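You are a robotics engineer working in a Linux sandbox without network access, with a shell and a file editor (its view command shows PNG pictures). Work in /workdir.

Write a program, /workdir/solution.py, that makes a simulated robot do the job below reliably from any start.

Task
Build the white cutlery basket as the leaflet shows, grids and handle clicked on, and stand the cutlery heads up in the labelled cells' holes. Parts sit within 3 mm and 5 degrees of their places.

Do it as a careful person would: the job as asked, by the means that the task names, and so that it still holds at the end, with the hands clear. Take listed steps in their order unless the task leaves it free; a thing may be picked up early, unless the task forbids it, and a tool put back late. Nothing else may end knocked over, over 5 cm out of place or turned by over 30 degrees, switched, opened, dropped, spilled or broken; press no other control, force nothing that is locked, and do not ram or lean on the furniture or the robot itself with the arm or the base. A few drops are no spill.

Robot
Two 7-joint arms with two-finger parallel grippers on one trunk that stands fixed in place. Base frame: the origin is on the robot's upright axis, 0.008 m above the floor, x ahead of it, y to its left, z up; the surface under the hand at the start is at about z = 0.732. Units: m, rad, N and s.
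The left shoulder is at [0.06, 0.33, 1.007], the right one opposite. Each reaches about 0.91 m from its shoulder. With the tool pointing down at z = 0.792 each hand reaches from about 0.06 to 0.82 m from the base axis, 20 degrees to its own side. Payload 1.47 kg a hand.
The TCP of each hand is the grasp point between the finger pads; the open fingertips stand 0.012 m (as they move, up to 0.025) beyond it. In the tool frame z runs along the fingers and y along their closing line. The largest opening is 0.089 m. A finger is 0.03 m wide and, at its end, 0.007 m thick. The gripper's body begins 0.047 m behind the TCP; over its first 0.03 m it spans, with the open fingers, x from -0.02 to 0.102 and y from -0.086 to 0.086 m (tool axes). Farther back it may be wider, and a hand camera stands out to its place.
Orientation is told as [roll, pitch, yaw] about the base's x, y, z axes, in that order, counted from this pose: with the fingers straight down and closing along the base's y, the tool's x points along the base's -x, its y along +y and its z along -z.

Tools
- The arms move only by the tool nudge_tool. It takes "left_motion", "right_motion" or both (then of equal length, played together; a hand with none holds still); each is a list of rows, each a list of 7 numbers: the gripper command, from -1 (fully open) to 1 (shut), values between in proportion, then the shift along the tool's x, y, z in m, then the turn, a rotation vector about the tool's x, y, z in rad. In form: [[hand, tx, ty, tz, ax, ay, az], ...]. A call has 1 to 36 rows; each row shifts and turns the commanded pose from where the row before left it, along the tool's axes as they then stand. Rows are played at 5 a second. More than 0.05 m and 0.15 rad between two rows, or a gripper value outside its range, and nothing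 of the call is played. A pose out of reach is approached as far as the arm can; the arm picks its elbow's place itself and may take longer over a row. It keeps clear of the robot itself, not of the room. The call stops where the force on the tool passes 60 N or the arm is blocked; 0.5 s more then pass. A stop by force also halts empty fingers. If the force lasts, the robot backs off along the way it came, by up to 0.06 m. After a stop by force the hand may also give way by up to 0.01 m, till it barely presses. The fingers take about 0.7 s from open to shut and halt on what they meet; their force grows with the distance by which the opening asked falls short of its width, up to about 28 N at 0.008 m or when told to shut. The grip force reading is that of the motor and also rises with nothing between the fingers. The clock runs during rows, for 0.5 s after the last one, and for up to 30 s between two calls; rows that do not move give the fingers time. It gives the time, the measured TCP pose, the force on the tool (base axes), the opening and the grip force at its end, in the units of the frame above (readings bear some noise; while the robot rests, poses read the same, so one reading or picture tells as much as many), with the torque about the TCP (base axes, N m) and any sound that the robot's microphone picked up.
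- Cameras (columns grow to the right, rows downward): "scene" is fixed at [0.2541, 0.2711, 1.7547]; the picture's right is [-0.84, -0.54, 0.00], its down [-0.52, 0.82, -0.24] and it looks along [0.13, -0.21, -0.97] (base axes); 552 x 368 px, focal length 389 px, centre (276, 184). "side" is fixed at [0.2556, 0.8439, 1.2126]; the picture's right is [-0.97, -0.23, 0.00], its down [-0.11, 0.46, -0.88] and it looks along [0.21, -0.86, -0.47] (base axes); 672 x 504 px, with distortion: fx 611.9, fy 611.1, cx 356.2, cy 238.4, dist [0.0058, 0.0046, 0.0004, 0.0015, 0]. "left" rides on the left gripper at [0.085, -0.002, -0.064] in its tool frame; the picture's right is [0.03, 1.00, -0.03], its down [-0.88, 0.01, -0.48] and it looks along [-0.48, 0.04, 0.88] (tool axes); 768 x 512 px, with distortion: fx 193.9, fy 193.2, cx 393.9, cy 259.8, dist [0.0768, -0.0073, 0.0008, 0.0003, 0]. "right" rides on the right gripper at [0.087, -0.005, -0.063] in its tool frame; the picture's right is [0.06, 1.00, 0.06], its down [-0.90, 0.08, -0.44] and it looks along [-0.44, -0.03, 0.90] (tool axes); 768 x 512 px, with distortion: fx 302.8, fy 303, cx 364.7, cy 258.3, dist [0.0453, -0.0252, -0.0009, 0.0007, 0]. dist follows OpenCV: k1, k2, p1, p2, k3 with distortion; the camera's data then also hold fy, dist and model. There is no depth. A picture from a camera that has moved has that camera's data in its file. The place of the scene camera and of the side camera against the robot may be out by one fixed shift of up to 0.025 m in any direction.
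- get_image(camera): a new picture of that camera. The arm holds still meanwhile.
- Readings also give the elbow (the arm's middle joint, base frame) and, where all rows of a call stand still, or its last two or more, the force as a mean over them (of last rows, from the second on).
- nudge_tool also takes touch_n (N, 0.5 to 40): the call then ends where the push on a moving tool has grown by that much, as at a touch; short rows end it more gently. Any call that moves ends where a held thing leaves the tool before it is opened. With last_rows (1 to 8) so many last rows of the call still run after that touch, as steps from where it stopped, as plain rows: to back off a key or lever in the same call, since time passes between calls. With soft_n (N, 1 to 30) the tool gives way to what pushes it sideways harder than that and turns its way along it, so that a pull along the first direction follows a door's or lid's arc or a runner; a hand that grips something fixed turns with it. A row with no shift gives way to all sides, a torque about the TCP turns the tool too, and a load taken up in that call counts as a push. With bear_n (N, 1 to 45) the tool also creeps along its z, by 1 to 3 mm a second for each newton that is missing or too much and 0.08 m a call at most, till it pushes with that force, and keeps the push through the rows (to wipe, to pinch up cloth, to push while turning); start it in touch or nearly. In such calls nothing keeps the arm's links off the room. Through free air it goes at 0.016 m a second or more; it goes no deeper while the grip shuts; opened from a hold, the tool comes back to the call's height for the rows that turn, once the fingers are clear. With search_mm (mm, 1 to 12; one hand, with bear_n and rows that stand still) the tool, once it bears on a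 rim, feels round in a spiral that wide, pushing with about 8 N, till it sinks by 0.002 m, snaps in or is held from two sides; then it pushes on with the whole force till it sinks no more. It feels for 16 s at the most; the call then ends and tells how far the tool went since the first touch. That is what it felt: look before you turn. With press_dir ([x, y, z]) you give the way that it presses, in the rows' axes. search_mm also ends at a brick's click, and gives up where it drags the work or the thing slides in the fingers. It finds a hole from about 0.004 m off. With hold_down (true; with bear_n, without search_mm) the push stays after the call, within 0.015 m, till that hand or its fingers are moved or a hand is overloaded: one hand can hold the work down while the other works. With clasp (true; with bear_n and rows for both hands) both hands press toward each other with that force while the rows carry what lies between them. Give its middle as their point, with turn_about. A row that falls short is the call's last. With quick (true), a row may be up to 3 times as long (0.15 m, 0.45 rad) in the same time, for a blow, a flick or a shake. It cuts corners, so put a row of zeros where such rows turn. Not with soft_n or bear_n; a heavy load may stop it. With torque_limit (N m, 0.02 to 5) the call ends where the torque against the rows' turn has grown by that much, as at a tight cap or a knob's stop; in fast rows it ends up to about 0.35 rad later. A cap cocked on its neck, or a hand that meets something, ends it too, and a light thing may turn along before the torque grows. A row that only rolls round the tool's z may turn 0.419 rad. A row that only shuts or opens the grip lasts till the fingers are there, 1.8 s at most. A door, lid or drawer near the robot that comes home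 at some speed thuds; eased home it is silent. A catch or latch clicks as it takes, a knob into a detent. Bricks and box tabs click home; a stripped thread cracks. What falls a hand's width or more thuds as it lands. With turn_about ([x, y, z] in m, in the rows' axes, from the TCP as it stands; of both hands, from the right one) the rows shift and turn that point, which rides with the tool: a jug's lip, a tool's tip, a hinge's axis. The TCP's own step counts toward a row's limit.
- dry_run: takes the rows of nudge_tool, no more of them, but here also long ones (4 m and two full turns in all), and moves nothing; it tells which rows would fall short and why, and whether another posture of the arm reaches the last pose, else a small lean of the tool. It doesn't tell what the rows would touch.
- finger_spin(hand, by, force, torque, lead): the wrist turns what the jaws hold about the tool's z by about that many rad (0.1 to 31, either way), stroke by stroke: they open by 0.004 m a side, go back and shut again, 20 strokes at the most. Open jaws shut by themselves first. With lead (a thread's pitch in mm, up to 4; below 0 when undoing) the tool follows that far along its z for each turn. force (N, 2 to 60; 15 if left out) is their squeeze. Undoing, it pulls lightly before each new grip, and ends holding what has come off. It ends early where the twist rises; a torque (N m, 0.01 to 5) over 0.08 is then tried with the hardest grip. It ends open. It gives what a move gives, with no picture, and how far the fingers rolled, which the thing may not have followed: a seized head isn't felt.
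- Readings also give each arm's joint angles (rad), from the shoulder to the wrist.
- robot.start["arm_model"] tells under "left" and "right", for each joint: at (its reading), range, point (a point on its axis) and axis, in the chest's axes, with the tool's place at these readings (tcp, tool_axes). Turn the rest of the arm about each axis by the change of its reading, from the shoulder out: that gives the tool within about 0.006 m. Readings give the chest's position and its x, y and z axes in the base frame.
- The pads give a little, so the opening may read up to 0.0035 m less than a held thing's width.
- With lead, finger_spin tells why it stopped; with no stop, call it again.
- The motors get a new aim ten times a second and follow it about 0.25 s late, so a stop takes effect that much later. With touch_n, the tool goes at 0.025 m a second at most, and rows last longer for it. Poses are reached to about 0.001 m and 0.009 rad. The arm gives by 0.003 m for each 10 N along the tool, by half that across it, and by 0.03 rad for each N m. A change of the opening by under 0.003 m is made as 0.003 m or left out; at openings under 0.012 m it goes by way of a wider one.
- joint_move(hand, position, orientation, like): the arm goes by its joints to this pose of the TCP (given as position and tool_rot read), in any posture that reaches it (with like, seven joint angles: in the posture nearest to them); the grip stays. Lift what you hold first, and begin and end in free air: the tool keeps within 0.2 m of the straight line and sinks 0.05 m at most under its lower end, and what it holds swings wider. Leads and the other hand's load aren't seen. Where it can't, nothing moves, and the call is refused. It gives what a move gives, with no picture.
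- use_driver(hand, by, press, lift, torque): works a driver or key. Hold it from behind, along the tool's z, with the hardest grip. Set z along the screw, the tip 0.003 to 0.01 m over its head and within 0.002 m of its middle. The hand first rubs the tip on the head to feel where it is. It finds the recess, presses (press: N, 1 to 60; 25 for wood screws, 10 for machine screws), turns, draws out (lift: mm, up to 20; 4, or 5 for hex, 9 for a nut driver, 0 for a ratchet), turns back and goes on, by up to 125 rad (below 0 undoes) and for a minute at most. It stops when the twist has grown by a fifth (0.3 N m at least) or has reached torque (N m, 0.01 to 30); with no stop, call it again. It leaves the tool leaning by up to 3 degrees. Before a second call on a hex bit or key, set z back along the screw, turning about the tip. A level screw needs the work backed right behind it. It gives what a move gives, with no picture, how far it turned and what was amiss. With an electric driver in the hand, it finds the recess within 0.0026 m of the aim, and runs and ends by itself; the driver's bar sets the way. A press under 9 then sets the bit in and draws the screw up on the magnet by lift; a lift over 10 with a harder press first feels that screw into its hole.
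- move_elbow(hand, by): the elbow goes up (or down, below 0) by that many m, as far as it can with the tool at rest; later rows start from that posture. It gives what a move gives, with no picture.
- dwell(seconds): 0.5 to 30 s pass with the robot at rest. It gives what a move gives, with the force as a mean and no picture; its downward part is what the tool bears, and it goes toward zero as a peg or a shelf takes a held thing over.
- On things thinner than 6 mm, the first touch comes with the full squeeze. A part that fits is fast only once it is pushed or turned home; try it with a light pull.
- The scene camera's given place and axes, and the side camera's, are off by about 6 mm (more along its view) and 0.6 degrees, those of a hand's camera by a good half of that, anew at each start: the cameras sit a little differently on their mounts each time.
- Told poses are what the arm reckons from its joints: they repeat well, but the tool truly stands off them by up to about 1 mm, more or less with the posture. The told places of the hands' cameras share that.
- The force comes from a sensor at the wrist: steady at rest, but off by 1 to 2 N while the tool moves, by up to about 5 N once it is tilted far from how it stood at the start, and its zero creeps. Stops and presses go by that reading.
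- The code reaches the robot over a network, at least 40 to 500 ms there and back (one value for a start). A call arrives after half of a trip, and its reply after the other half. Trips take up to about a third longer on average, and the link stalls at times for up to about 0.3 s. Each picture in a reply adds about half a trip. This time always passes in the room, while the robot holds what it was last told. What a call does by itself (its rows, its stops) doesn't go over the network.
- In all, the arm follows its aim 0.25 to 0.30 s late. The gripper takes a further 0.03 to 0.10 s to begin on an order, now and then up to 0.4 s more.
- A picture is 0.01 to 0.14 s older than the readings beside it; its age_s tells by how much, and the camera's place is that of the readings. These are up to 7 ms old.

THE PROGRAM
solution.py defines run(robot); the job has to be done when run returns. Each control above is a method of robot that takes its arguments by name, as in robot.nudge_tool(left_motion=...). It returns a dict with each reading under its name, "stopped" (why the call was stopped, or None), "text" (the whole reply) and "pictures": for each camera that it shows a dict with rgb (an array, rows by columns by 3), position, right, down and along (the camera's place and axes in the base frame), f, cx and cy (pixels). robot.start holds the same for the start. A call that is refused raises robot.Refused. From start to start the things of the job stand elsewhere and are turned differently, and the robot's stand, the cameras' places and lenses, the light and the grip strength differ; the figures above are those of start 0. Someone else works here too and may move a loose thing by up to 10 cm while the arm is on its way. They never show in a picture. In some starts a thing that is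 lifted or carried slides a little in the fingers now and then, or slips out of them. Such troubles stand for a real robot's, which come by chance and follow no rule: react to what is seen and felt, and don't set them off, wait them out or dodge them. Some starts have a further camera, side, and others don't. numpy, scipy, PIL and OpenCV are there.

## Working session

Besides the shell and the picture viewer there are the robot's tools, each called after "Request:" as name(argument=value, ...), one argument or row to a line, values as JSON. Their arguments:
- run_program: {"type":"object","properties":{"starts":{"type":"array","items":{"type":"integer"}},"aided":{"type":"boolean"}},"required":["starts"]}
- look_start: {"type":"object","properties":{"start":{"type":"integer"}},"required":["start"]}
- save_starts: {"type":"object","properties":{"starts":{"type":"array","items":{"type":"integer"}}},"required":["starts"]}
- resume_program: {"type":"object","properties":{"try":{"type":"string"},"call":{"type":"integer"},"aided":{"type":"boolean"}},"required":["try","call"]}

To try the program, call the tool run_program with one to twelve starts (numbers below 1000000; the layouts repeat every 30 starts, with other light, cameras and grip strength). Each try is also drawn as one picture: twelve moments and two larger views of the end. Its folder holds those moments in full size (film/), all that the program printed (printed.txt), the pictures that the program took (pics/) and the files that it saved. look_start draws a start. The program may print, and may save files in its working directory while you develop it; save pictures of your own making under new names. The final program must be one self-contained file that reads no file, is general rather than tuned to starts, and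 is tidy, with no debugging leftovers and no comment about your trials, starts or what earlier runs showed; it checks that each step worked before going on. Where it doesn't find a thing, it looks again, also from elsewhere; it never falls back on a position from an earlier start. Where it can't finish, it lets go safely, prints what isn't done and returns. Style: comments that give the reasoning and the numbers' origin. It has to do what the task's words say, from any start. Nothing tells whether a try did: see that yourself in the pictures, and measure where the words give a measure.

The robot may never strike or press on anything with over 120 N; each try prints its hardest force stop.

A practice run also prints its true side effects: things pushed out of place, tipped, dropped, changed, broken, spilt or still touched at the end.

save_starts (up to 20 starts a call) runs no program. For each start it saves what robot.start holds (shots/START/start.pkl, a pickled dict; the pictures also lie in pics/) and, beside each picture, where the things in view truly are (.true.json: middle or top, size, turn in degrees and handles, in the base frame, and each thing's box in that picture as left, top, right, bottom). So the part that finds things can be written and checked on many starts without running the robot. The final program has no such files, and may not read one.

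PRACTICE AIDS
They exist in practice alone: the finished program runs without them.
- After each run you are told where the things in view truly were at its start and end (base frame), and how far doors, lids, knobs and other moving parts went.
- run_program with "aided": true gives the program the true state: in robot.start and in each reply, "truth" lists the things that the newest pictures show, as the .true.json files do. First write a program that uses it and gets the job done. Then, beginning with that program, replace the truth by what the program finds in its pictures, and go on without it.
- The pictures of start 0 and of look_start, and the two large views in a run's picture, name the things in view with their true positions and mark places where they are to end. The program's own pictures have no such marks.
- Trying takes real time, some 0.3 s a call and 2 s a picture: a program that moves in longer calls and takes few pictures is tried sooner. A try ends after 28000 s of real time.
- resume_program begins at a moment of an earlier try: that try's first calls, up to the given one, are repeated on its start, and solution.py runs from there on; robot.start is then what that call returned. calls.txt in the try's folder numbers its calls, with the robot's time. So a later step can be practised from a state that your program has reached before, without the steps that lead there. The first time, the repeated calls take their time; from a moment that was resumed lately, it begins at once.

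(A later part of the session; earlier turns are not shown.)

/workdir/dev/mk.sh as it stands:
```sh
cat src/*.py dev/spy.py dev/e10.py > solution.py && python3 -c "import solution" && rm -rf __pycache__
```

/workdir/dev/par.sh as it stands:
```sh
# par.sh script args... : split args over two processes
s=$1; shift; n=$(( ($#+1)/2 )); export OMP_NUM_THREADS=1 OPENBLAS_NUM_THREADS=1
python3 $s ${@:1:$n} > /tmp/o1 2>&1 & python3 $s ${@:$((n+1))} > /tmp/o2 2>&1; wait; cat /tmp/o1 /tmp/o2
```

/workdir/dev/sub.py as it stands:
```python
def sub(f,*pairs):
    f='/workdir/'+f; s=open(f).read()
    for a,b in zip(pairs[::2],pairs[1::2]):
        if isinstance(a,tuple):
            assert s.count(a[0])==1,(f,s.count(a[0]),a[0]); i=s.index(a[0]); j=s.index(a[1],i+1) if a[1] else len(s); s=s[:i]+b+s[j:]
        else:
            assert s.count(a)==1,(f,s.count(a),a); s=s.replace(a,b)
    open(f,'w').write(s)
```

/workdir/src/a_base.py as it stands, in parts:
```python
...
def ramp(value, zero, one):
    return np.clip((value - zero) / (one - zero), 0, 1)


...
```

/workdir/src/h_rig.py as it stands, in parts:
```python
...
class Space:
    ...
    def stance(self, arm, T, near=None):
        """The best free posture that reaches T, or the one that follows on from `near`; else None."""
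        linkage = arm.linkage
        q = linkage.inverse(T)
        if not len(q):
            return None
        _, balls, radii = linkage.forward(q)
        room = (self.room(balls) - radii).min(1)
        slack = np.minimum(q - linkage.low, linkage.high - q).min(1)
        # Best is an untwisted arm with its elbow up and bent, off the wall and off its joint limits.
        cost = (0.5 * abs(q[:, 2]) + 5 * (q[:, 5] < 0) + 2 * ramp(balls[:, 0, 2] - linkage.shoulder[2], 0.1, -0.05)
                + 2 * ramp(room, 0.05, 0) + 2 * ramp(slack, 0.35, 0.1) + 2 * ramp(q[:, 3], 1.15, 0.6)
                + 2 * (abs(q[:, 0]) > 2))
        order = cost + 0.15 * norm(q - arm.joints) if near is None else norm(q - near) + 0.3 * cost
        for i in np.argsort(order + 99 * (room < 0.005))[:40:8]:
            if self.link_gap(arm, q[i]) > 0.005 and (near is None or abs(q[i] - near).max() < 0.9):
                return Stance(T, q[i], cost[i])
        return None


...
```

Request:
run_program(
  starts=[310,312,315,316,318,319],
  aided=true,
)

```text
start 310: the program ran to its end; ended at 1306 s after 590 calls; force stops 1, the hardest at 60 N; side effects: none; picture: runs/044_start310/film.png
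truly, at the start (base frame, m): grey divider middle [0.519, 0.19, 0.786], turned -94.0 degrees; grey divider middle [0.516, 0.146, 0.786], turned -94.0 degrees; blue fork middle [0.476, -0.198, 0.764], turned -94.0 degrees; blue fork middle [0.467, -0.309, 0.764], turned -94.0 degrees; red spoon middle [0.463, -0.345, 0.764], turned -94.0 degrees; red spoon middle [0.471, -0.235, 0.764], turned -94.0 degrees; yellow teaspoon middle [0.443, -0.269, 0.764], turned -94.0 degrees; yellow teaspoon middle [0.445, -0.381, 0.764], turned -94.0 degrees; teal grid middle [0.396, 0.272, 0.756], turned -139.0 degrees; teal grid middle [0.417, 0.103, 0.756], turned 124.0 degrees; teal grid middle [0.508, 0.329, 0.756], turned -114.0 degrees; teal handle middle [0.625, 0.213, 0.797], turned 116.0 degrees; white cutlery basket middle [0.548, -0.033, 0.789], turned -94.0 degrees; cutlery basket board middle [0.502, -0.03, 0.752], turned -94.0 degrees
truly, at the end (base frame, m): grey divider middle [0.538, -0.075, 0.79], turned 86.0 degrees; grey divider middle [0.544, 0.01, 0.79], turned 86.0 degrees; blue fork middle [0.55, 0.073, 0.845], turned -95.0 degrees; blue fork middle [0.548, 0.031, 0.845], turned -95.0 degrees; red spoon middle [0.54, -0.054, 0.843], turned -95.0 degrees; red spoon middle [0.542, -0.012, 0.843], turned -94.0 degrees; yellow teaspoon middle [0.536, -0.099, 0.828], turned -95.0 degrees; yellow teaspoon middle [0.532, -0.14, 0.828], turned -95.0 degrees; teal grid middle [0.541, -0.033, 0.833], turned -95.0 degrees; teal grid middle [0.548, 0.053, 0.833], turned 86.0 degrees; teal grid middle [0.535, -0.119, 0.833], turned -95.0 degrees; teal handle middle [0.575, -0.035, 0.845], turned -94.0 degrees; white cutlery basket middle [0.549, -0.033, 0.789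], turned -95.0 degrees; cutlery basket board middle [0.503, -0.03, 0.752], turned -94.0 degrees
The basket is built and the cutlery stands in it.

start 312: the program ran to its end; ended at 1190 s after 592 calls; force stops 0; side effects: none; picture: runs/044_start312/film.png
truly, at the start (base frame, m): grey divider middle [0.583, 0.19, 0.778], turned -86.0 degrees; grey divider middle [0.571, 0.145, 0.778], turned -86.0 degrees; blue fork middle [0.596, -0.182, 0.758], turned -86.0 degrees; blue fork middle [0.603, -0.287, 0.758], turned -86.0 degrees; red spoon middle [0.603, -0.322, 0.758], turned -86.0 degrees; red spoon middle [0.596, -0.217, 0.758], turned -86.0 degrees; yellow teaspoon middle [0.584, -0.253, 0.758], turned -86.0 degrees; yellow teaspoon middle [0.591, -0.359, 0.758], turned -86.0 degrees; teal grid middle [0.462, 0.025, 0.75], turned -99.0 degrees; teal grid middle [0.452, 0.298, 0.75], turned -52.0 degrees; teal grid middle [0.584, 0.333, 0.75], turned 124.0 degrees; teal handle middle [0.674, 0.223, 0.789], turned 151.0 degrees; white cutlery basket middle [0.641, -0.016, 0.781], turned -86.0 degrees; cutlery basket board middle [0.597, -0.019, 0.746], turned -86.0 degrees
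truly, at the end (base frame, m): grey divider middle [0.633, 0.023, 0.782], turned -86.0 degrees; grey divider middle [0.638, -0.059, 0.782], turned -86.0 degrees; blue fork middle [0.628, 0.084, 0.834], turned -86.0 degrees; blue fork middle [0.631, 0.045, 0.834], turned -86.0 degrees; red spoon middle [0.636, -0.037, 0.832], turned -86.0 degrees; red spoon middle [0.632, 0.003, 0.832], turned -86.0 degrees; yellow teaspoon middle [0.643, -0.12, 0.818], turned -86.0 degrees; yellow teaspoon middle [0.639, -0.078, 0.818], turned -86.0 degrees; teal grid middle [0.64, -0.099, 0.823], turned -86.0 degrees; teal grid middle [0.635, -0.017, 0.823], turned -86.0 degrees; teal grid middle [0.63, 0.064, 0.823], turned 94.0 degrees; teal handle middle [0.667, -0.015, 0.834], turned 94.0 degrees
The basket is built and the cutlery stands in it.

start 315: the program ran to its end; ended at 1191 s after 575 calls; force stops 0; side effects: none; picture: runs/044_start315/film.png
truly, at the start (base frame, m): grey divider middle [0.53, 0.212, 0.789], turned -95.0 degrees; grey divider middle [0.526, 0.17, 0.789], turned -95.0 degrees; blue fork middle [0.484, -0.161, 0.768], turned -95.0 degrees; blue fork middle [0.474, -0.267, 0.768], turned -95.0 degrees; red spoon middle [0.469, -0.302, 0.768], turned -95.0 degrees; red spoon middle [0.479, -0.196, 0.768], turned -95.0 degrees; yellow teaspoon middle [0.452, -0.229, 0.768], turned -96.0 degrees; yellow teaspoon middle [0.452, -0.337, 0.768], turned -95.0 degrees; teal grid middle [0.371, 0.257, 0.756], turned -91.0 degrees; teal grid middle [0.381, 0.157, 0.76], turned -60.0 degrees; teal grid middle [0.554, 0.31, 0.76], turned -69.0 degrees; teal handle middle [0.641, 0.229, 0.8], turned -163.0 degrees; white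 cutlery basket middle [0.555, -0.003, 0.791], turned -95.0 degrees; cutlery basket board middle [0.511, 0.001, 0.756], turned -95.0 degrees
truly, at the end (base frame, m): grey divider middle [0.545, -0.043, 0.793], turned 85.0 degrees; grey divider middle [0.552, 0.039, 0.793], turned 85.0 degrees; blue fork middle [0.555, 0.061, 0.845], turned -95.0 degrees; blue fork middle [0.558, 0.101, 0.845], turned -95.0 degrees; red spoon middle [0.549, 0.019, 0.844], turned -95.0 degrees; red spoon middle [0.546, -0.022, 0.844], turned -95.0 degrees; yellow teaspoon middle [0.539, -0.105, 0.829], turned -95.0 degrees; yellow teaspoon middle [0.542, -0.063, 0.829], turned -95.0 degrees; teal grid middle [0.541, -0.085, 0.834], turned -95.0 degrees; teal grid middle [0.549, -0.002, 0.834], turned 85.0 degrees; teal grid middle [0.556, 0.08, 0.834], turned 85.0 degrees; teal handle middle [0.58, -0.005, 0.845], turned -95.0 degrees; white cutlery basket middle [0.556, -0.003, 0.791], turned -95.0 degrees; cutlery basket board middle [0.511, 0.001, 0.756], turned -95.0 degrees
Trying again: the grid left the left hand.
The basket is built and the cutlery stands in it.

start 316: the program ran to its end; ended at 1258 s after 579 calls; force stops 0; side effects: none; picture: runs/044_start316/film.png
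truly, at the start (base frame, m): grey divider middle [0.551, 0.175, 0.784], turned -101.0 degrees; grey divider middle [0.538, 0.145, 0.784], turned -104.0 degrees; blue fork middle [0.466, -0.187, 0.764], turned -101.0 degrees; blue fork middle [0.446, -0.29, 0.764], turned -101.0 degrees; red spoon middle [0.437, -0.325, 0.764], turned -101.0 degrees; red spoon middle [0.458, -0.221, 0.764], turned -101.0 degrees; yellow teaspoon middle [0.428, -0.251, 0.764], turned -100.0 degrees; yellow teaspoon middle [0.416, -0.356, 0.764], turned -101.0 degrees; teal grid middle [0.429, 0.27, 0.756], turned 61.0 degrees; teal grid middle [0.455, 0.102, 0.756], turned -153.0 degrees; teal grid middle [0.566, 0.333, 0.753], turned -14.0 degrees; teal handle middle [0.664, 0.221, 0.795], turned -93.0 degrees; white cutlery basket middle [0.553, -0.039, 0.787], turned -101.0 degrees; cutlery basket board middle [0.51, -0.031, 0.752], turned -101.0 degrees
truly, at the end (base frame, m): grey divider middle [0.539, -0.078, 0.788], turned 79.0 degrees; grey divider middle [0.555, 0.002, 0.788], turned 79.0 degrees; blue fork middle [0.56, 0.023, 0.84], turned -101.0 degrees; blue fork middle [0.568, 0.063, 0.84], turned -101.0 degrees; red spoon middle [0.543, -0.057, 0.838], turned -101.0 degrees; red spoon middle [0.55, -0.017, 0.838], turned -99.0 degrees; yellow teaspoon middle [0.534, -0.099, 0.824], turned -101.0 degrees; yellow teaspoon middle [0.527, -0.136, 0.824], turned -101.0 degrees; teal grid middle [0.563, 0.043, 0.829], turned -101.0 degrees; teal grid middle [0.547, -0.038, 0.829], turned -101.0 degrees; teal grid middle [0.531, -0.118, 0.829], turned -101.0 degrees; teal handle middle [0.578, -0.044, 0.84], turned -101.0 degrees; white cutlery basket middle [0.554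, -0.039, 0.787], turned -101.0 degrees; cutlery basket board middle [0.511, -0.031, 0.752], turned -101.0 degrees
Trying again: the grid is no longer where it was.
The basket is built and the cutlery stands in it.

start 318: the program ran to its end; ended at 1195 s after 603 calls; force stops 0; side effects: none; picture: runs/044_start318/film.png
truly, at the start (base frame, m): grey divider middle [0.639, 0.189, 0.786], turned -104.0 degrees; grey divider middle [0.629, 0.147, 0.786], turned -104.0 degrees; blue fork middle [0.535, -0.18, 0.765], turned -104.0 degrees; blue fork middle [0.509, -0.285, 0.765], turned -104.0 degrees; red spoon middle [0.499, -0.32, 0.765], turned -104.0 degrees; red spoon middle [0.525, -0.214, 0.765], turned -104.0 degrees; yellow teaspoon middle [0.502, -0.246, 0.765], turned -104.0 degrees; yellow teaspoon middle [0.476, -0.351, 0.765], turned -104.0 degrees; teal grid middle [0.568, 0.312, 0.756], turned -48.0 degrees; teal grid middle [0.474, 0.148, 0.756], turned 1.0 degrees; teal grid middle [0.69, 0.34, 0.756], turned -36.0 degrees; teal handle middle [0.76, 0.235, 0.797], turned 170.0 degrees; white cutlery basket middle [0.632, -0.031, 0.788], turned -104.0 degrees; cutlery basket board middle [0.588, -0.021, 0.753], turned -104.0 degrees
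truly, at the end (base frame, m): grey divider middle [0.635, 0.012, 0.79], turned 76.0 degrees; grey divider middle [0.615, -0.071, 0.79], turned 76.0 degrees; blue fork middle [0.651, 0.071, 0.844], turned -104.0 degrees; blue fork middle [0.641, 0.033, 0.844], turned -104.0 degrees; red spoon middle [0.62, -0.049, 0.842], turned -104.0 degrees; red spoon middle [0.629, -0.009, 0.842], turned -104.0 degrees; yellow teaspoon middle [0.609, -0.093, 0.827], turned -104.0 degrees; yellow teaspoon middle [0.6, -0.132, 0.827], turned -104.0 degrees; teal grid middle [0.625, -0.029, 0.832], turned 76.0 degrees; teal grid middle [0.605, -0.111, 0.832], turned -104.0 degrees; teal grid middle [0.646, 0.052, 0.832], turned 76.0 degrees; teal handle middle [0.657, -0.037, 0.844], turned 76.0 degrees; white cutlery basket middle [0.632, -0.031, 0.788], turned -104.0 degrees
Trying again: the divider left the left hand.
The basket is built and the cutlery stands in it.

start 319: the program ran to its end; ended at 1340 s after 579 calls; force stops 0; side effects: none; picture: runs/044_start319/film.png
truly, at the start (base frame, m): grey divider middle [0.409, 0.254, 0.786], turned -83.0 degrees; grey divider middle [0.414, 0.211, 0.786], turned -83.0 degrees; blue fork middle [0.44, -0.131, 0.765], turned -83.0 degrees; blue fork middle [0.452, -0.24, 0.765], turned -83.0 degrees; red spoon middle [0.455, -0.276, 0.765], turned -83.0 degrees; red spoon middle [0.442, -0.167, 0.765], turned -83.0 degrees; yellow teaspoon middle [0.431, -0.205, 0.765], turned -83.0 degrees; yellow teaspoon middle [0.444, -0.314, 0.765], turned -83.0 degrees; teal grid middle [0.273, 0.352, 0.757], turned -85.0 degrees; teal grid middle [0.295, 0.174, 0.757], turned -80.0 degrees; teal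 grid middle [0.409, 0.316, 0.757], turned -153.0 degrees; teal handle middle [0.505, 0.306, 0.797], turned -97.0 degrees; white cutlery basket middle [0.479, 0.043, 0.789], turned -83.0 degrees; cutlery basket board middle [0.434, 0.038, 0.753], turned -83.0 degrees; basket leaflet middle [0.762, 0.071, 0.869], turned -80.0 degrees
truly, at the end (base frame, m): grey divider middle [0.467, 0.085, 0.79], turned -83.0 degrees; grey divider middle [0.476, 0.001, 0.79], turned -83.0 degrees; blue fork middle [0.461, 0.149, 0.845], turned -83.0 degrees; blue fork middle [0.465, 0.107, 0.845], turned -84.0 degrees; red spoon middle [0.474, 0.022, 0.843], turned -83.0 degrees; red spoon middle [0.469, 0.063, 0.843], turned -83.0 degrees; yellow teaspoon middle [0.48, -0.024, 0.828], turned -83.0 degrees; yellow teaspoon middle [0.484, -0.061, 0.828], turned -83.0 degrees; teal grid middle [0.482, -0.042, 0.833], turned -83.0 degrees; teal grid middle [0.472, 0.042, 0.833], turned 97.0 degrees; teal grid middle [0.462, 0.127, 0.833], turned 97.0 degrees; teal handle middle [0.505, 0.046, 0.845], turned -84.0 degrees; white cutlery basket middle [0.479, 0.043, 0.789], turned -83.0 degrees; cutlery basket board middle [0.434, 0.038, 0.753], turned -83.0 degrees
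The basket is built and the cutlery stands in it.
```

```bash
cd /workdir; grep -H "TROUBLE\|DRAG\|push_home\|!!" runs/044*/trace.txt | grep -v "'snap'}\|posture" | cut -c6-300; grep -h " press" runs/044_start310/trace.txt | cut -c1-420; grep -c square runs/044*/trace.txt
```

```text
044_start310/trace.txt:124 265s push_home divider True
044_start310/trace.txt:214 444s push_home grid True
044_start312/trace.txt:165 315s push_home grid True
044_start312/trace.txt:221 410s push_home grid True
044_start315/trace.txt:190 377s !! nudge_tool {'stopped': 'stopped in row 4 (left hand): the held thing left the tool; the commanded pose is now the measured one'}
044_start315/trace.txt:190 377s TROUBLE the grid left the left hand teal 88:168/89:193; teal 88:168/90:193/91:194;
044_start315/trace.txt:408 828s TROUBLE no free way for the left hand red 47:56/37:76; red 41:56/30:73;
044_start316/trace.txt:165 344s push_home grid True
044_start316/trace.txt:210 441s TROUBLE the grid is no longer where it was teal 79:143/6:149; teal 11:149;
044_start318/trace.txt:82 146s !! nudge_tool {'stopped': 'stopped in row 5 (left hand): the held thing left the tool; the commanded pose is now the measured one'}
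044_start318/trace.txt:82 146s TROUBLE the divider left the left hand grey 72:66; grey 82:43/80:45/85:60;
044_start318/trace.txt:164 303s push_home divider True
044_start318/trace.txt:268 497s TROUBLE no free way for the right hand
044_start319/trace.txt:480 1146s TROUBLE no free way for the left hand yellow 60:27/40:47; yellow 53:28/37:49;
155 327s  press 3.6[-2.  2.  8.] 3.6[-2.  2. 10.] 3.6[-3.  2. 15.] 3.5[-2.  2. 18.] 3.4[-3.  3. 22.] 3.2[-3.  4. 26.] 3.3[-4.  4. 27.] -0.2[-3.  3. 22.]* -0.1[-2. -1.  1.]*
193 408s  press 3.5[-1.  1.  6.] 3.4[-2.  1. 10.] 3.4[-2.  2. 14.] 3.4[-3.  2. 18.] 3.3[-2.  2. 21.] 3.2[-3.  2. 25.] 3.1[-2.  2. 28.] 3.0[-3.  2. 29.] 0.1[ 0.  1. 24.] -0.4[-2.  1. 23.] -0.4[1. 0. 1.]
213 443s  press 5.3[-1.  1.  5.] 5.2[-1.  1.  8.] 5.1[-3.  3. 12.] 5.1[-2.  2. 16.] 5.1[-2.  2. 20.] 5.0[-2.  2. 23.] 4.9[-2.  2. 26.] 4.9[-1.  2. 26.] 4.6[-1.  0.  2.]* 4.4[-2.  1.  3.]*
249 515s  press 4.3[-2.  2.  7.] 4.3[-2.  2. 10.] 4.2[-2.  3. 14.] 4.2[-2.  2. 17.] 4.2[-2.  2. 20.] 4.2[-2.  2. 24.] 3.9[-1.  0. 26.] 3.8[-1.  0. 27.] 0.4[-1.  0. 22.]* 0.6[ 0. -2.  1.]*
284 576s  press 4.0[-1.  1.  6.] 3.9[-1.  2. 10.] 3.8[-1.  2. 14.] 3.7[-1.  1. 16.] 2.9[ 0.  1. 18.]* 3.3[ 1. -0.  1.]*
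runs/044_start310/trace.txt:6
runs/044_start312/trace.txt:6
runs/044_start315/trace.txt:7
runs/044_start316/trace.txt:6
runs/044_start318/trace.txt:6
runs/044_start319/trace.txt:6
```

```bash
cd /workdir; grep -h "!!" runs/044_start310/trace.txt | cut -c1-300;  awk '$1>=60 && $1<=125' runs/044_start310/trace.txt | cut -c1-150 | tail -14;  awk '$1>=82 && $1<=165' runs/044_start318/trace.txt | grep "PLAN\|search\|insert\|lower" | cut -c1-150
```

```text
10 18s !! posture differs [ 0.4   0.02  0.29  2.2  -0.31  0.7   0.9 ] [0.728, 0.021, -0.044, 2.208, -0.3, 0.693, 0.894]
154 325s !! nudge_tool {'heard': 'snap'}
212 441s !! nudge_tool {'stopped': 'stopped in row 5 (left hand): the force on the tool passed its limit at 60 N (the readings are from after the stop); the commanded pose is now the measured one', 'heard': 'snap'}
248 513s !! nudge_tool {'heard': 'snap'}
283 574s !! nudge_tool {'heard': 'snap'}
102 211s fetched gap 4.0/4.1 g 79:38 [ 0.3  0.1 -0. ]; t 93:94 ; t 85:54 ; t 86:192 ; t 86:119 ; g 79:41 [ 0.2 -0.2 -0. ]; t 95:96 ; t 88:55 ; t 91:20
108 224s  reg 94:389/95:275 [ 0.07  0.17 -0.3 ] [0.6 0.2 0.7] [-0.5 -0.3 -0.4]
108 224s gauge [-0.14 -0.06 93.53] r[0.1 1.8 0.8] F[ 0.1 -0.3  0.2] gap4.0 slid [-2.8  0.4  0.2] [-0.2  1.8 -0.7] 86:52/62:65 43 cpu 2.02
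109 228s  steer [-0.36 -0.57 83.17] r[0.1 0.2 0.3] F[ 0.2 -0.4  0.3] gap4.0 
111 228s  reg 97:392/92:266 [ 0.11 -0.04 -0.1 ] [0.5 0.3 0.5] [-0.4 -0.3 -0.4]
111 228s gauge [-0.01 -0.34 83.3 ] r[ 0.1 -0.   0.7] F[ 0.2 -0.4  0.3] gap4.0 slid [-2.9  0.7  0.2] [-0.2  1.6 -1.1] 87:51/74:59 1 cpu 0.29
112 231s  steer [-0.01 -0.36 83.3 ] r[ 0.1 -0.   0.2] F[ 0.4 -0.5  0.3] gap4.0 
113 234s  lower [ 0.04  0.51 59.21] r[ 0.2 -0.   0.2] F[ 0.1 -0.4  0.3] gap4.0 True
114 237s  lower [ 0.64  0.56 44.21] r[ 0.2 -0.   0.2] F[ 0.4 -0.3 -0.3] gap4.0 False
117 243s  let_go [ 0.64  0.56 44.21] r[ 0.2 -0.   0.2] F[ 0.2 -0.5  0.3] gap14.1 
117 243s  insert [ 0.64  0.56 44.21] r[ 0.2 -0.   0.2] F[ 0.2 -0.5  0.3] gap14.1 False
117 243s  finish left 0.0 0 cpu 0.1
124 265s push_home divider True
124 265s PLAN grid left cost 0.0 at [-134.  126.    1.] tilt0 yaw-146 open 80.56 to [ 0.  86.1 76.5] tilt0 yaw176 h 0.0 cpu 0.22
95 164s search 4 {'divider': 1} -> 12 cpu 2.65
95 164s PLAN divider left cost 0.0 at [-38.4 214.8   0.1] tilt2 yaw166 open 32.0 to [ 0.  42.3  3.7] tilt0 yaw-14 h 0.0 cpu 0.29
118 207s  lower [-0.16  0.42 57.57] r[ 0.3 -0.   0.2] F[0.2 0.1 0.1] gap3.6 True
119 211s  lower [ 0.36  0.46 -0.33] r[0.3 0.  0.2] F[0.1 0.2 0.7] gap3.6 False
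122 217s  insert [ 0.36  0.46 -0.33] r[0.3 0.  0.2] F[-0.1  0.3  0. ] gap14.0 True
122 217s PLAN divider left cost 2.84 at [-143.9  234.5    2.4] tilt90 yaw-47 open 50.98 to [  0.  -42.3   3.7] tilt0 yaw166 h 41.0 cpu 4.74
149 271s  lower [-0.52  0.24 58.81] r[0.1 0.2 0. ] F[ 1.5 -2.   1.5] gap44.9 True
150 273s  lower [-0.34  0.1  40.11] r[0.1 0.2 0.1] F[ 1.5 -1.8  1.4] gap44.9 True
153 279s  insert [-0.34  0.1  40.11] r[0.1 0.2 0.1] F[ 1.7 -1.6  1.4] gap54.9 False
164 303s PLAN grid left cost 0.0 at [-24.9 372.1  -0.7] tilt18 yaw-126 open 79.58 to [-0.  84.5 75.1] tilt0 yaw-14 h 0.0 cpu 0.17
```

```bash
cd /workdir; PYTHONPATH=dev python3 - <<'E'
from sub import sub
sub('src/h_rig.py',
'''        # Best is an untwisted arm with its elbow up and bent, off the wall and off its joint limits.
        cost = (0.5 * abs(q[:, 2]) + 5 * (q[:, 5] < 0) + 2 * ramp(balls[:, 0, 2] - linkage.shoulder[2], 0.1, -0.05)
                + 2 * ramp(room, 0.05, 0) + 2 * ramp(slack, 0.35, 0.1) + 2 * ramp(q[:, 3], 1.15, 0.6)
                + 2 * (abs(q[:, 0]) > 2))
''','''        # Best is an untwisted arm with its elbow up and bent, off the trunk, the wall and its joint limits.
        x, y, z = balls[:, 0].T
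        cost = (0.5 * abs(q[:, 2]) + 5 * (q[:, 5] < 0) + 2 * (abs(q[:, 0]) > 2)
                + 2 * ramp(z - linkage.shoulder[2], 0.1, -0.05) + 2 * ramp(q[:, 3], 1.15, 0.6)
                + 5 * ((x < 0) & (abs(y) < 0.21)) + 2 * ramp(room, 0.05, 0) + 2 * ramp(slack, 0.35, 0.1))
''')
E
bash dev/mk.sh; sed -n 1,60p dev/t29.py | cut -c1-220 | head -40; timeout 550 bash dev/par.sh dev/t29.py 3 19 2 9 2>&1 | tail -12 | cut -c1-250
```

```text
# offline kinematic play-through of the whole job
W=1; exec(open('dev/t22.py').read())
LOG=[]
def _move(s,*path,**k):
    for B in path:
        for sh in np.linspace(0,1,int(max(apart(s.aim,B)[0]/0.03,apart(s.aim,B)[1]/0.1))+2)[1:]:
            q=s.linkage.inverse(between(s.aim,B,sh),0.02)
            if not len(q): LOG.append('REACH'); break
            b0=s.linkage.forward(s.joints)[1]; d=norm(s.linkage.forward(q)[1]-b0).max(1)
            if d.min()>0.1: LOG.append('JUMP%s'%s.joints)
            q=q[d<d.min()+0.02]
            s.joints=q[np.argmin(norm(q-s.joints))]
        s.tool=s.aim=B
    if s.part: s.part.T=s.tool@s.held
    return True
def _swing(s,T,q,*a):
    N[0]+=1; s.tool=s.aim=T; s.joints=q
    if s.part: s.part.T=s.tool@s.held
    return True
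def _gap(s,g): s.gap=s.asked_gap=g
Arm.move,Arm.swing,Arm.set_gap=_move,_swing,_gap
def _fetch(s):
    a,pk=s.arm,s.pick; s.rig.make_room(a,pk.stance,s.part.T@pk.twin@s.grip.T,pk.opening); s.rig.travel_over(a,pk.stance); s.post_watcher(); a.move(s.part.T@pk.twin@s.grip.T); a.gap=s.grip.width
    a.part,a.held,a.width=s.part,inv(s.grip.T),s.grip.width; a.move(raised(a.aim,0.025))
    LOG.append('%s%s%.1f'%(s.kind.name[0],a.name[0].upper(),s.grip.cost)+('h%.0f'%(s.put.height*1000) if s.put.height else ''))
def _insert(s):
    s.bring()
    if not s.post or apart(s.watcher.tool,s.post.T)[0]>0.005: LOG.append('NOWATCH')
    s.arm.move(raised(s.goal,s.put.height)@s.grip.T); s.let_go(); s.part.T=s.goal; return True
def _down(s): s.bring(); s.arm.move(raised(s.goal,s.put.height)@s.grip.T); s.let_go(); s.part.T=s.goal; LOG.append('(lay)')
Transfer.fetch,Transfer.insert,Transfer.set_down=_fetch,_insert,_down
Job.locate=lambda *a:None
Scene.lose=lambda *a:None
_r=Rig._routes
def _routes(*a):
    for r in _r(*a):
        if len(r)>2: LOG.append('via')
        yield r
Rig._routes=_routes
_ti=Trouble.__init__; Trouble.__init__=lambda e,m:(LOG.append('<%s>'%m),_ti(e,m))[1]
3 0.47 dL0.0 dL0.0 gL0.3 gL0.6 gR0.0 via hL0.0 fR0.0h39 fR0.0h41 sR0.0h41 sR0.0h41 tR0.0h41 tR1.5h57 [57] 68s
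19 0.47 dL0.0 dL0.0 gL0.3 gL0.0 gL0.9 hL0.0 fR0.1h39 fR0.2h39 sR0.2h39 via sR0.0h39 tR0.0h39 tR0.0h39 [61] 86s
2 0.44 dL0.0 dL0.0 gL0.3 gL0.3 gL0.6 hL0.0 fR0.1h39 fR0.1h39 sR0.0h43 sR0.0h43 tR0.1h39 via tR0.0h39 [57] 68s
9 0.74 dL0.2 dL0.4 gL0.0 gL0.6 gL0.9 hL0.8 fR0.0h39 fR0.0h39 sR0.0h39 sR0.0h39 tR0.0h41 tR0.0h39 [55] 75s
```

Request:
run_program(
  starts=[321,322,323,326,327,328,329],
  aided=true,
)

```text
start 321: the program ran to its end; ended at 1071 s after 509 calls; force stops 0; side effects: none; picture: runs/045_start321/film.png
truly, at the start (base frame, m): grey divider middle [0.594, 0.262, 0.779], turned -95.0 degrees; grey divider middle [0.591, 0.219, 0.779], turned -95.0 degrees; blue fork middle [0.55, -0.116, 0.758], turned -95.0 degrees; blue fork middle [0.541, -0.223, 0.758], turned -95.0 degrees; red spoon middle [0.536, -0.259, 0.758], turned -95.0 degrees; red spoon middle [0.545, -0.151, 0.758], turned -95.0 degrees; yellow teaspoon middle [0.528, -0.186, 0.758], turned -95.0 degrees; yellow teaspoon middle [0.519, -0.294, 0.758], turned -95.0 degrees; teal grid middle [0.442, 0.138, 0.75], turned 89.0 degrees; teal grid middle [0.463, 0.024, 0.75], turned -95.0 degrees; teal grid middle [0.631, 0.444, 0.739], turned 177.0 degrees; teal handle middle [0.715, 0.303, 0.79], turned -143.0 degrees; white cutlery basket middle [0.621, 0.045, 0.782], turned -95.0 degrees; cutlery basket board middle [0.576, 0.048, 0.746], turned -95.0 degrees
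truly, at the end (base frame, m): grey divider middle [0.61, 0.003, 0.783], turned -95.0 degrees; grey divider middle [0.618, 0.087, 0.783], turned -95.0 degrees; blue fork middle [0.62, 0.109, 0.837], turned -95.0 degrees; blue fork middle [0.623, 0.149, 0.837], turned -95.0 degrees; red spoon middle [0.615, 0.065, 0.835], turned -94.0 degrees; red spoon middle [0.612, 0.024, 0.835], turned -95.0 degrees; yellow teaspoon middle [0.605, -0.058, 0.82], turned -95.0 degrees; yellow teaspoon middle [0.609, -0.018, 0.82], turned -95.0 degrees; teal grid middle [0.621, 0.129, 0.825], turned 85.0 degrees; teal grid middle [0.614, 0.045, 0.825], turned 85.0 degrees; teal grid middle [0.607, -0.038, 0.825], turned -95.0 degrees; teal handle middle [0.647, 0.042, 0.837], turned 85.0 degrees
The basket is built and the cutlery stands in it.

start 322: the program ran to its end; ended at 1296 s after 554 calls; force stops 0; side effects: pressed on wallx- with the arm or base; picture: runs/045_start322/film.png
truly, at the start (base frame, m): grey divider middle [0.484, 0.243, 0.787], turned -98.0 degrees; grey divider middle [0.478, 0.201, 0.787], turned -98.0 degrees; blue fork middle [0.419, -0.132, 0.766], turned -98.0 degrees; blue fork middle [0.404, -0.24, 0.766], turned -98.0 degrees; red spoon middle [0.398, -0.275, 0.766], turned -98.0 degrees; red spoon middle [0.412, -0.168, 0.766], turned -98.0 degrees; yellow teaspoon middle [0.393, -0.202, 0.766], turned -98.0 degrees; yellow teaspoon middle [0.388, -0.312, 0.766], turned -98.0 degrees; teal grid middle [0.432, 0.358, 0.757], turned -108.0 degrees; teal grid middle [0.408, 0.142, 0.757], turned 105.0 degrees; teal grid middle [0.52, 0.394, 0.757], turned 67.0 degrees; teal handle middle [0.58, 0.286, 0.798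], turned 140.0 degrees; white cutlery basket middle [0.5, 0.025, 0.789], turned -98.0 degrees; cutlery basket board middle [0.455, 0.031, 0.754], turned -98.0 degrees; basket leaflet middle [0.769, 0.073, 0.87], turned -93.0 degrees
truly, at the end (base frame, m): grey divider middle [0.487, -0.016, 0.791], turned 82.0 degrees; grey divider middle [0.498, 0.067, 0.791], turned -98.0 degrees; blue fork middle [0.507, 0.128, 0.845], turned -98.0 degrees; blue fork middle [0.502, 0.089, 0.845], turned -98.0 degrees; red spoon middle [0.489, 0.006, 0.843], turned -98.0 degrees; red spoon middle [0.495, 0.047, 0.843], turned -98.0 degrees; yellow teaspoon middle [0.484, -0.037, 0.828], turned -98.0 degrees; yellow teaspoon middle [0.478, -0.077, 0.828], turned -98.0 degrees; teal grid middle [0.504, 0.109, 0.833], turned 82.0 degrees; teal grid middle [0.481, -0.058, 0.833], turned 82.0 degrees; teal grid middle [0.493, 0.026, 0.833], turned 82.0 degrees; teal handle middle [0.525, 0.021, 0.845], turned 82.0 degrees; white cutlery basket middle [0.5, 0.025, 0.789], turned -98.0 degrees; cutlery basket board middle [0.455, 0.031, 0.754], turned -98.0 degrees
The basket is built and the cutlery stands in it.

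start 323: the program ran to its end; ended at 1238 s after 590 calls; force stops 0; side effects: none; picture: runs/045_start323/film.png
truly, at the start (base frame, m): grey divider middle [0.399, 0.284, 0.786], turned -84.0 degrees; grey divider middle [0.403, 0.243, 0.786], turned -84.0 degrees; blue fork middle [0.423, -0.094, 0.765], turned -84.0 degrees; blue fork middle [0.433, -0.201, 0.765], turned -84.0 degrees; red spoon middle [0.435, -0.237, 0.765], turned -84.0 degrees; red spoon middle [0.424, -0.129, 0.765], turned -84.0 degrees; yellow teaspoon middle [0.413, -0.167, 0.765], turned -84.0 degrees; yellow teaspoon middle [0.424, -0.274, 0.765], turned -84.0 degrees; teal grid middle [0.29, 0.33, 0.757], turned -160.0 degrees; teal grid middle [0.296, 0.183, 0.757], turned 102.0 degrees; teal grid middle [0.396, 0.353, 0.757], turned 84.0 degrees; teal handle middle [0.495, 0.335, 0.797], turned 71.0 degrees; white cutlery basket middle [0.464, 0.077, 0.788], turned -84.0 degrees; cutlery basket board middle [0.419, 0.072, 0.753], turned -84.0 degrees; basket leaflet middle [0.732, 0.21, 0.869], turned -72.0 degrees
truly, at the end (base frame, m): grey divider middle [0.46, 0.034, 0.79], turned 95.0 degrees; grey divider middle [0.452, 0.117, 0.79], turned -84.0 degrees; blue fork middle [0.45, 0.139, 0.843], turned -84.0 degrees; blue fork middle [0.447, 0.178, 0.843], turned -84.0 degrees; red spoon middle [0.457, 0.054, 0.841], turned -83.0 degrees; red spoon middle [0.454, 0.097, 0.841], turned -84.0 degrees; yellow teaspoon middle [0.466, -0.029, 0.827], turned -85.0 degrees; yellow teaspoon middle [0.463, 0.013, 0.827], turned -83.0 degrees; teal grid middle [0.465, -0.008, 0.831], turned -85.0 degrees; teal grid middle [0.457, 0.076, 0.831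], turned -85.0 degrees; teal grid middle [0.449, 0.159, 0.831], turned -84.0 degrees; teal handle middle [0.489, 0.079, 0.843], turned 96.0 degrees; white cutlery basket middle [0.464, 0.076, 0.788], turned -85.0 degrees; cutlery basket board middle [0.419, 0.072, 0.753], turned -84.0 degrees
Trying again: the grid is no longer where it was.
Trying again: the hand caught on the teaspoon.
The basket is built and the cutlery stands in it.

start 326: the program ran to its end; ended at 1186 s after 556 calls; force stops 0; side effects: none; picture: runs/045_start326/film.png
truly, at the start (base frame, m): grey divider middle [0.569, 0.251, 0.792], turned -80.0 degrees; grey divider middle [0.576, 0.209, 0.792], turned -80.0 degrees; blue fork middle [0.619, -0.121, 0.772], turned -80.0 degrees; blue fork middle [0.637, -0.226, 0.772], turned -80.0 degrees; red spoon middle [0.641, -0.261, 0.772], turned -80.0 degrees; red spoon middle [0.623, -0.156, 0.772], turned -80.0 degrees; yellow teaspoon middle [0.615, -0.193, 0.772], turned -80.0 degrees; yellow teaspoon middle [0.633, -0.298, 0.772], turned -80.0 degrees; teal grid middle [0.428, 0.359, 0.763], turned 97.0 degrees; teal grid middle [0.449, 0.181, 0.763], turned -126.0 degrees; teal grid middle [0.541, 0.389, 0.763], turned -150.0 degrees; teal handle middle [0.651, 0.342, 0.803], turned 1.0 degrees; white cutlery basket middle [0.648, 0.05, 0.795], turned -80.0 degrees; cutlery basket board middle [0.604, 0.043, 0.76], turned -80.0 degrees
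truly, at the end (base frame, m): grey divider middle [0.648, 0.008, 0.796], turned -80.0 degrees; grey divider middle [0.635, 0.089, 0.796], turned 100.0 degrees; blue fork middle [0.626, 0.15, 0.849], turned -80.0 degrees; blue fork middle [0.632, 0.111, 0.849], turned -80.0 degrees; red spoon middle [0.645, 0.028, 0.847], turned -80.0 degrees; red spoon middle [0.638, 0.068, 0.847], turned -80.0 degrees; yellow teaspoon middle [0.658, -0.054, 0.833], turned -81.0 degrees; yellow teaspoon middle [0.651, -0.012, 0.833], turned -80.0 degrees; teal grid middle [0.642, 0.049, 0.837], turned -80.0 degrees; teal grid middle [0.628, 0.13, 0.837], turned 100.0 degrees; teal grid middle [0.656, -0.033, 0.837], turned 100.0 degrees; teal handle middle [0.673, 0.054, 0.849], turned -80.0 degrees
The basket is built and the cutlery stands in it.

start 327: the program ran to its end; ended at 1422 s after 725 calls; force stops 0; side effects: none; picture: runs/045_start327/film.png
truly, at the start (base frame, m): grey divider middle [0.37, 0.238, 0.79], turned -88.0 degrees; grey divider middle [0.394, 0.187, 0.79], turned -89.0 degrees; blue fork middle [0.385, -0.144, 0.769], turned -89.0 degrees; blue fork middle [0.386, -0.25, 0.769], turned -89.0 degrees; red spoon middle [0.385, -0.286, 0.769], turned -89.0 degrees; red spoon middle [0.384, -0.18, 0.769], turned -89.0 degrees; yellow teaspoon middle [0.37, -0.215, 0.769], turned -89.0 degrees; yellow teaspoon middle [0.371, -0.321, 0.769], turned -89.0 degrees; teal grid middle [0.244, 0.279, 0.761], turned 59.0 degrees; teal grid middle [0.259, 0.08, 0.761], turned 4.0 degrees; teal grid middle [0.426, 0.393, 0.759], turned -59.0 degrees; teal handle middle [0.474, 0.272, 0.801], turned 47.0 degrees; white cutlery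 basket middle [0.44, 0.019, 0.792], turned -89.0 degrees; cutlery basket board middle [0.396, 0.018, 0.757], turned -89.0 degrees
truly, at the end (base frame, m): grey divider middle [0.435, -0.024, 0.794], turned -89.0 degrees; grey divider middle [0.434, 0.058, 0.794], turned -89.0 degrees; blue fork middle [0.434, 0.117, 0.846], turned -89.0 degrees; blue fork middle [0.434, 0.079, 0.846], turned -89.0 degrees; red spoon middle [0.433, 0.037, 0.844], turned -89.0 degrees; red spoon middle [0.434, -0.003, 0.844], turned -89.0 degrees; yellow teaspoon middle [0.434, -0.044, 0.83], turned -89.0 degrees; yellow teaspoon middle [0.435, -0.085, 0.83], turned -89.0 degrees; teal grid middle [0.435, -0.065, 0.835], turned 90.0 degrees; teal grid middle [0.434, 0.017, 0.835], turned 91.0 degrees; teal grid middle [0.433, 0.099, 0.835], turned -89.0 degrees; teal handle middle [0.466, 0.017, 0.846], turned 91.0 degrees; white cutlery basket middle [0.441, 0.017, 0.792], turned -89.0 degrees; cutlery basket board middle [0.398, 0.017, 0.757], turned -89.0 degrees
Trying again: the divider left the left hand.
Trying again: a divider is no longer where it was.
Trying again: the handle left the left hand.
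The basket is built and the cutlery stands in it.

start 328: the program ran to its end; ended at 1227 s after 547 calls; force stops 0; side effects: none; picture: runs/045_start328/film.png
truly, at the start (base frame, m): grey divider middle [0.455, 0.247, 0.788], turned -85.0 degrees; grey divider middle [0.458, 0.205, 0.788], turned -85.0 degrees; blue fork middle [0.476, -0.127, 0.767], turned -85.0 degrees; blue fork middle [0.485, -0.233, 0.767], turned -85.0 degrees; red spoon middle [0.487, -0.268, 0.767], turned -85.0 degrees; red spoon middle [0.477, -0.162, 0.767], turned -85.0 degrees; yellow teaspoon middle [0.466, -0.199, 0.767], turned -85.0 degrees; yellow teaspoon middle [0.476, -0.305, 0.767], turned -85.0 degrees; teal grid middle [0.285, 0.405, 0.755], turned 135.0 degrees; teal grid middle [0.382, 0.161, 0.759], turned 101.0 degrees; teal grid middle [0.479, 0.31, 0.759], turned 95.0 degrees; teal handle middle [0.559, 0.311, 0.798], turned -113.0 degrees; white cutlery basket middle [0.518, 0.041, 0.79], turned -85.0 degrees; cutlery basket board middle [0.474, 0.037, 0.755], turned -85.0 degrees; basket leaflet middle [0.772, 0.04, 0.872], turned -83.0 degrees
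truly, at the end (base frame, m): grey divider middle [0.514, -0.001, 0.791], turned -85.0 degrees; grey divider middle [0.507, 0.081, 0.791], turned -85.0 degrees; blue fork middle [0.503, 0.143, 0.844], turned -85.0 degrees; blue fork middle [0.507, 0.103, 0.844], turned -85.0 degrees; red spoon middle [0.513, 0.021, 0.842], turned -85.0 degrees; red spoon middle [0.509, 0.061, 0.842], turned -85.0 degrees; yellow teaspoon middle [0.517, -0.024, 0.828], turned -85.0 degrees; yellow teaspoon middle [0.519, -0.062, 0.828], turned -85.0 degrees; teal grid middle [0.511, 0.04, 0.832], turned -85.0 degrees; teal grid middle [0.504, 0.122, 0.832], turned -85.0 degrees; teal grid middle [0.518, -0.042, 0.832], turned 95.0 degrees; teal handle middle [0.543, 0.043, 0.844], turned -85.0 degrees; white cutlery basket middle [0.518, 0.041, 0.79], turned -85.0 degrees
Trying again: the grid is no longer where it was.
The basket is built and the cutlery stands in it.

start 329: the program ran to its end; ended at 1190 s after 570 calls; force stops 0; side effects: none; picture: runs/045_start329/film.png
truly, at the start (base frame, m): grey divider middle [0.396, 0.224, 0.794], turned -88.0 degrees; grey divider middle [0.397, 0.18, 0.794], turned -88.0 degrees; blue fork middle [0.396, -0.164, 0.773], turned -88.0 degrees; blue fork middle [0.4, -0.274, 0.773], turned -88.0 degrees; red spoon middle [0.399, -0.311, 0.773], turned -88.0 degrees; red spoon middle [0.395, -0.2, 0.773], turned -88.0 degrees; yellow teaspoon middle [0.382, -0.238, 0.773], turned -88.0 degrees; yellow teaspoon middle [0.385, -0.348, 0.773], turned -88.0 degrees; teal grid middle [0.265, 0.365, 0.764], turned -132.0 degrees; teal grid middle [0.261, 0.016, 0.764], turned 106.0 degrees; teal grid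 middle [0.423, 0.293, 0.764], turned 135.0 degrees; teal handle middle [0.511, 0.257, 0.805], turned -66.0 degrees; white cutlery basket middle [0.449, 0.007, 0.797], turned -88.0 degrees; cutlery basket board middle [0.403, 0.006, 0.76], turned -88.0 degrees; basket leaflet middle [0.721, -0.011, 0.877], turned -100.0 degrees
truly, at the end (base frame, m): grey divider middle [0.441, 0.049, 0.798], turned -88.0 degrees; grey divider middle [0.443, -0.036, 0.798], turned 92.0 degrees; blue fork middle [0.44, 0.113, 0.853], turned -88.0 degrees; blue fork middle [0.44, 0.071, 0.853], turned -88.0 degrees; red spoon middle [0.441, 0.028, 0.851], turned -88.0 degrees; red spoon middle [0.443, -0.014, 0.851], turned -88.0 degrees; yellow teaspoon middle [0.446, -0.099, 0.836], turned -88.0 degrees; yellow teaspoon middle [0.445, -0.058, 0.836], turned -88.0 degrees; teal grid middle [0.442, 0.007, 0.841], turned 92.0 degrees; teal grid middle [0.445, -0.079, 0.841], turned 92.0 degrees; teal grid middle [0.439, 0.092, 0.841], turned 92.0 degrees; teal handle middle [0.475, 0.008, 0.853], turned 92.0 degrees; white cutlery basket middle [0.449, 0.007, 0.797], turned -88.0 degrees; cutlery basket board middle [0.403, 0.006, 0.76], turned -88.0 degrees
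The basket is built and the cutlery stands in it.
```

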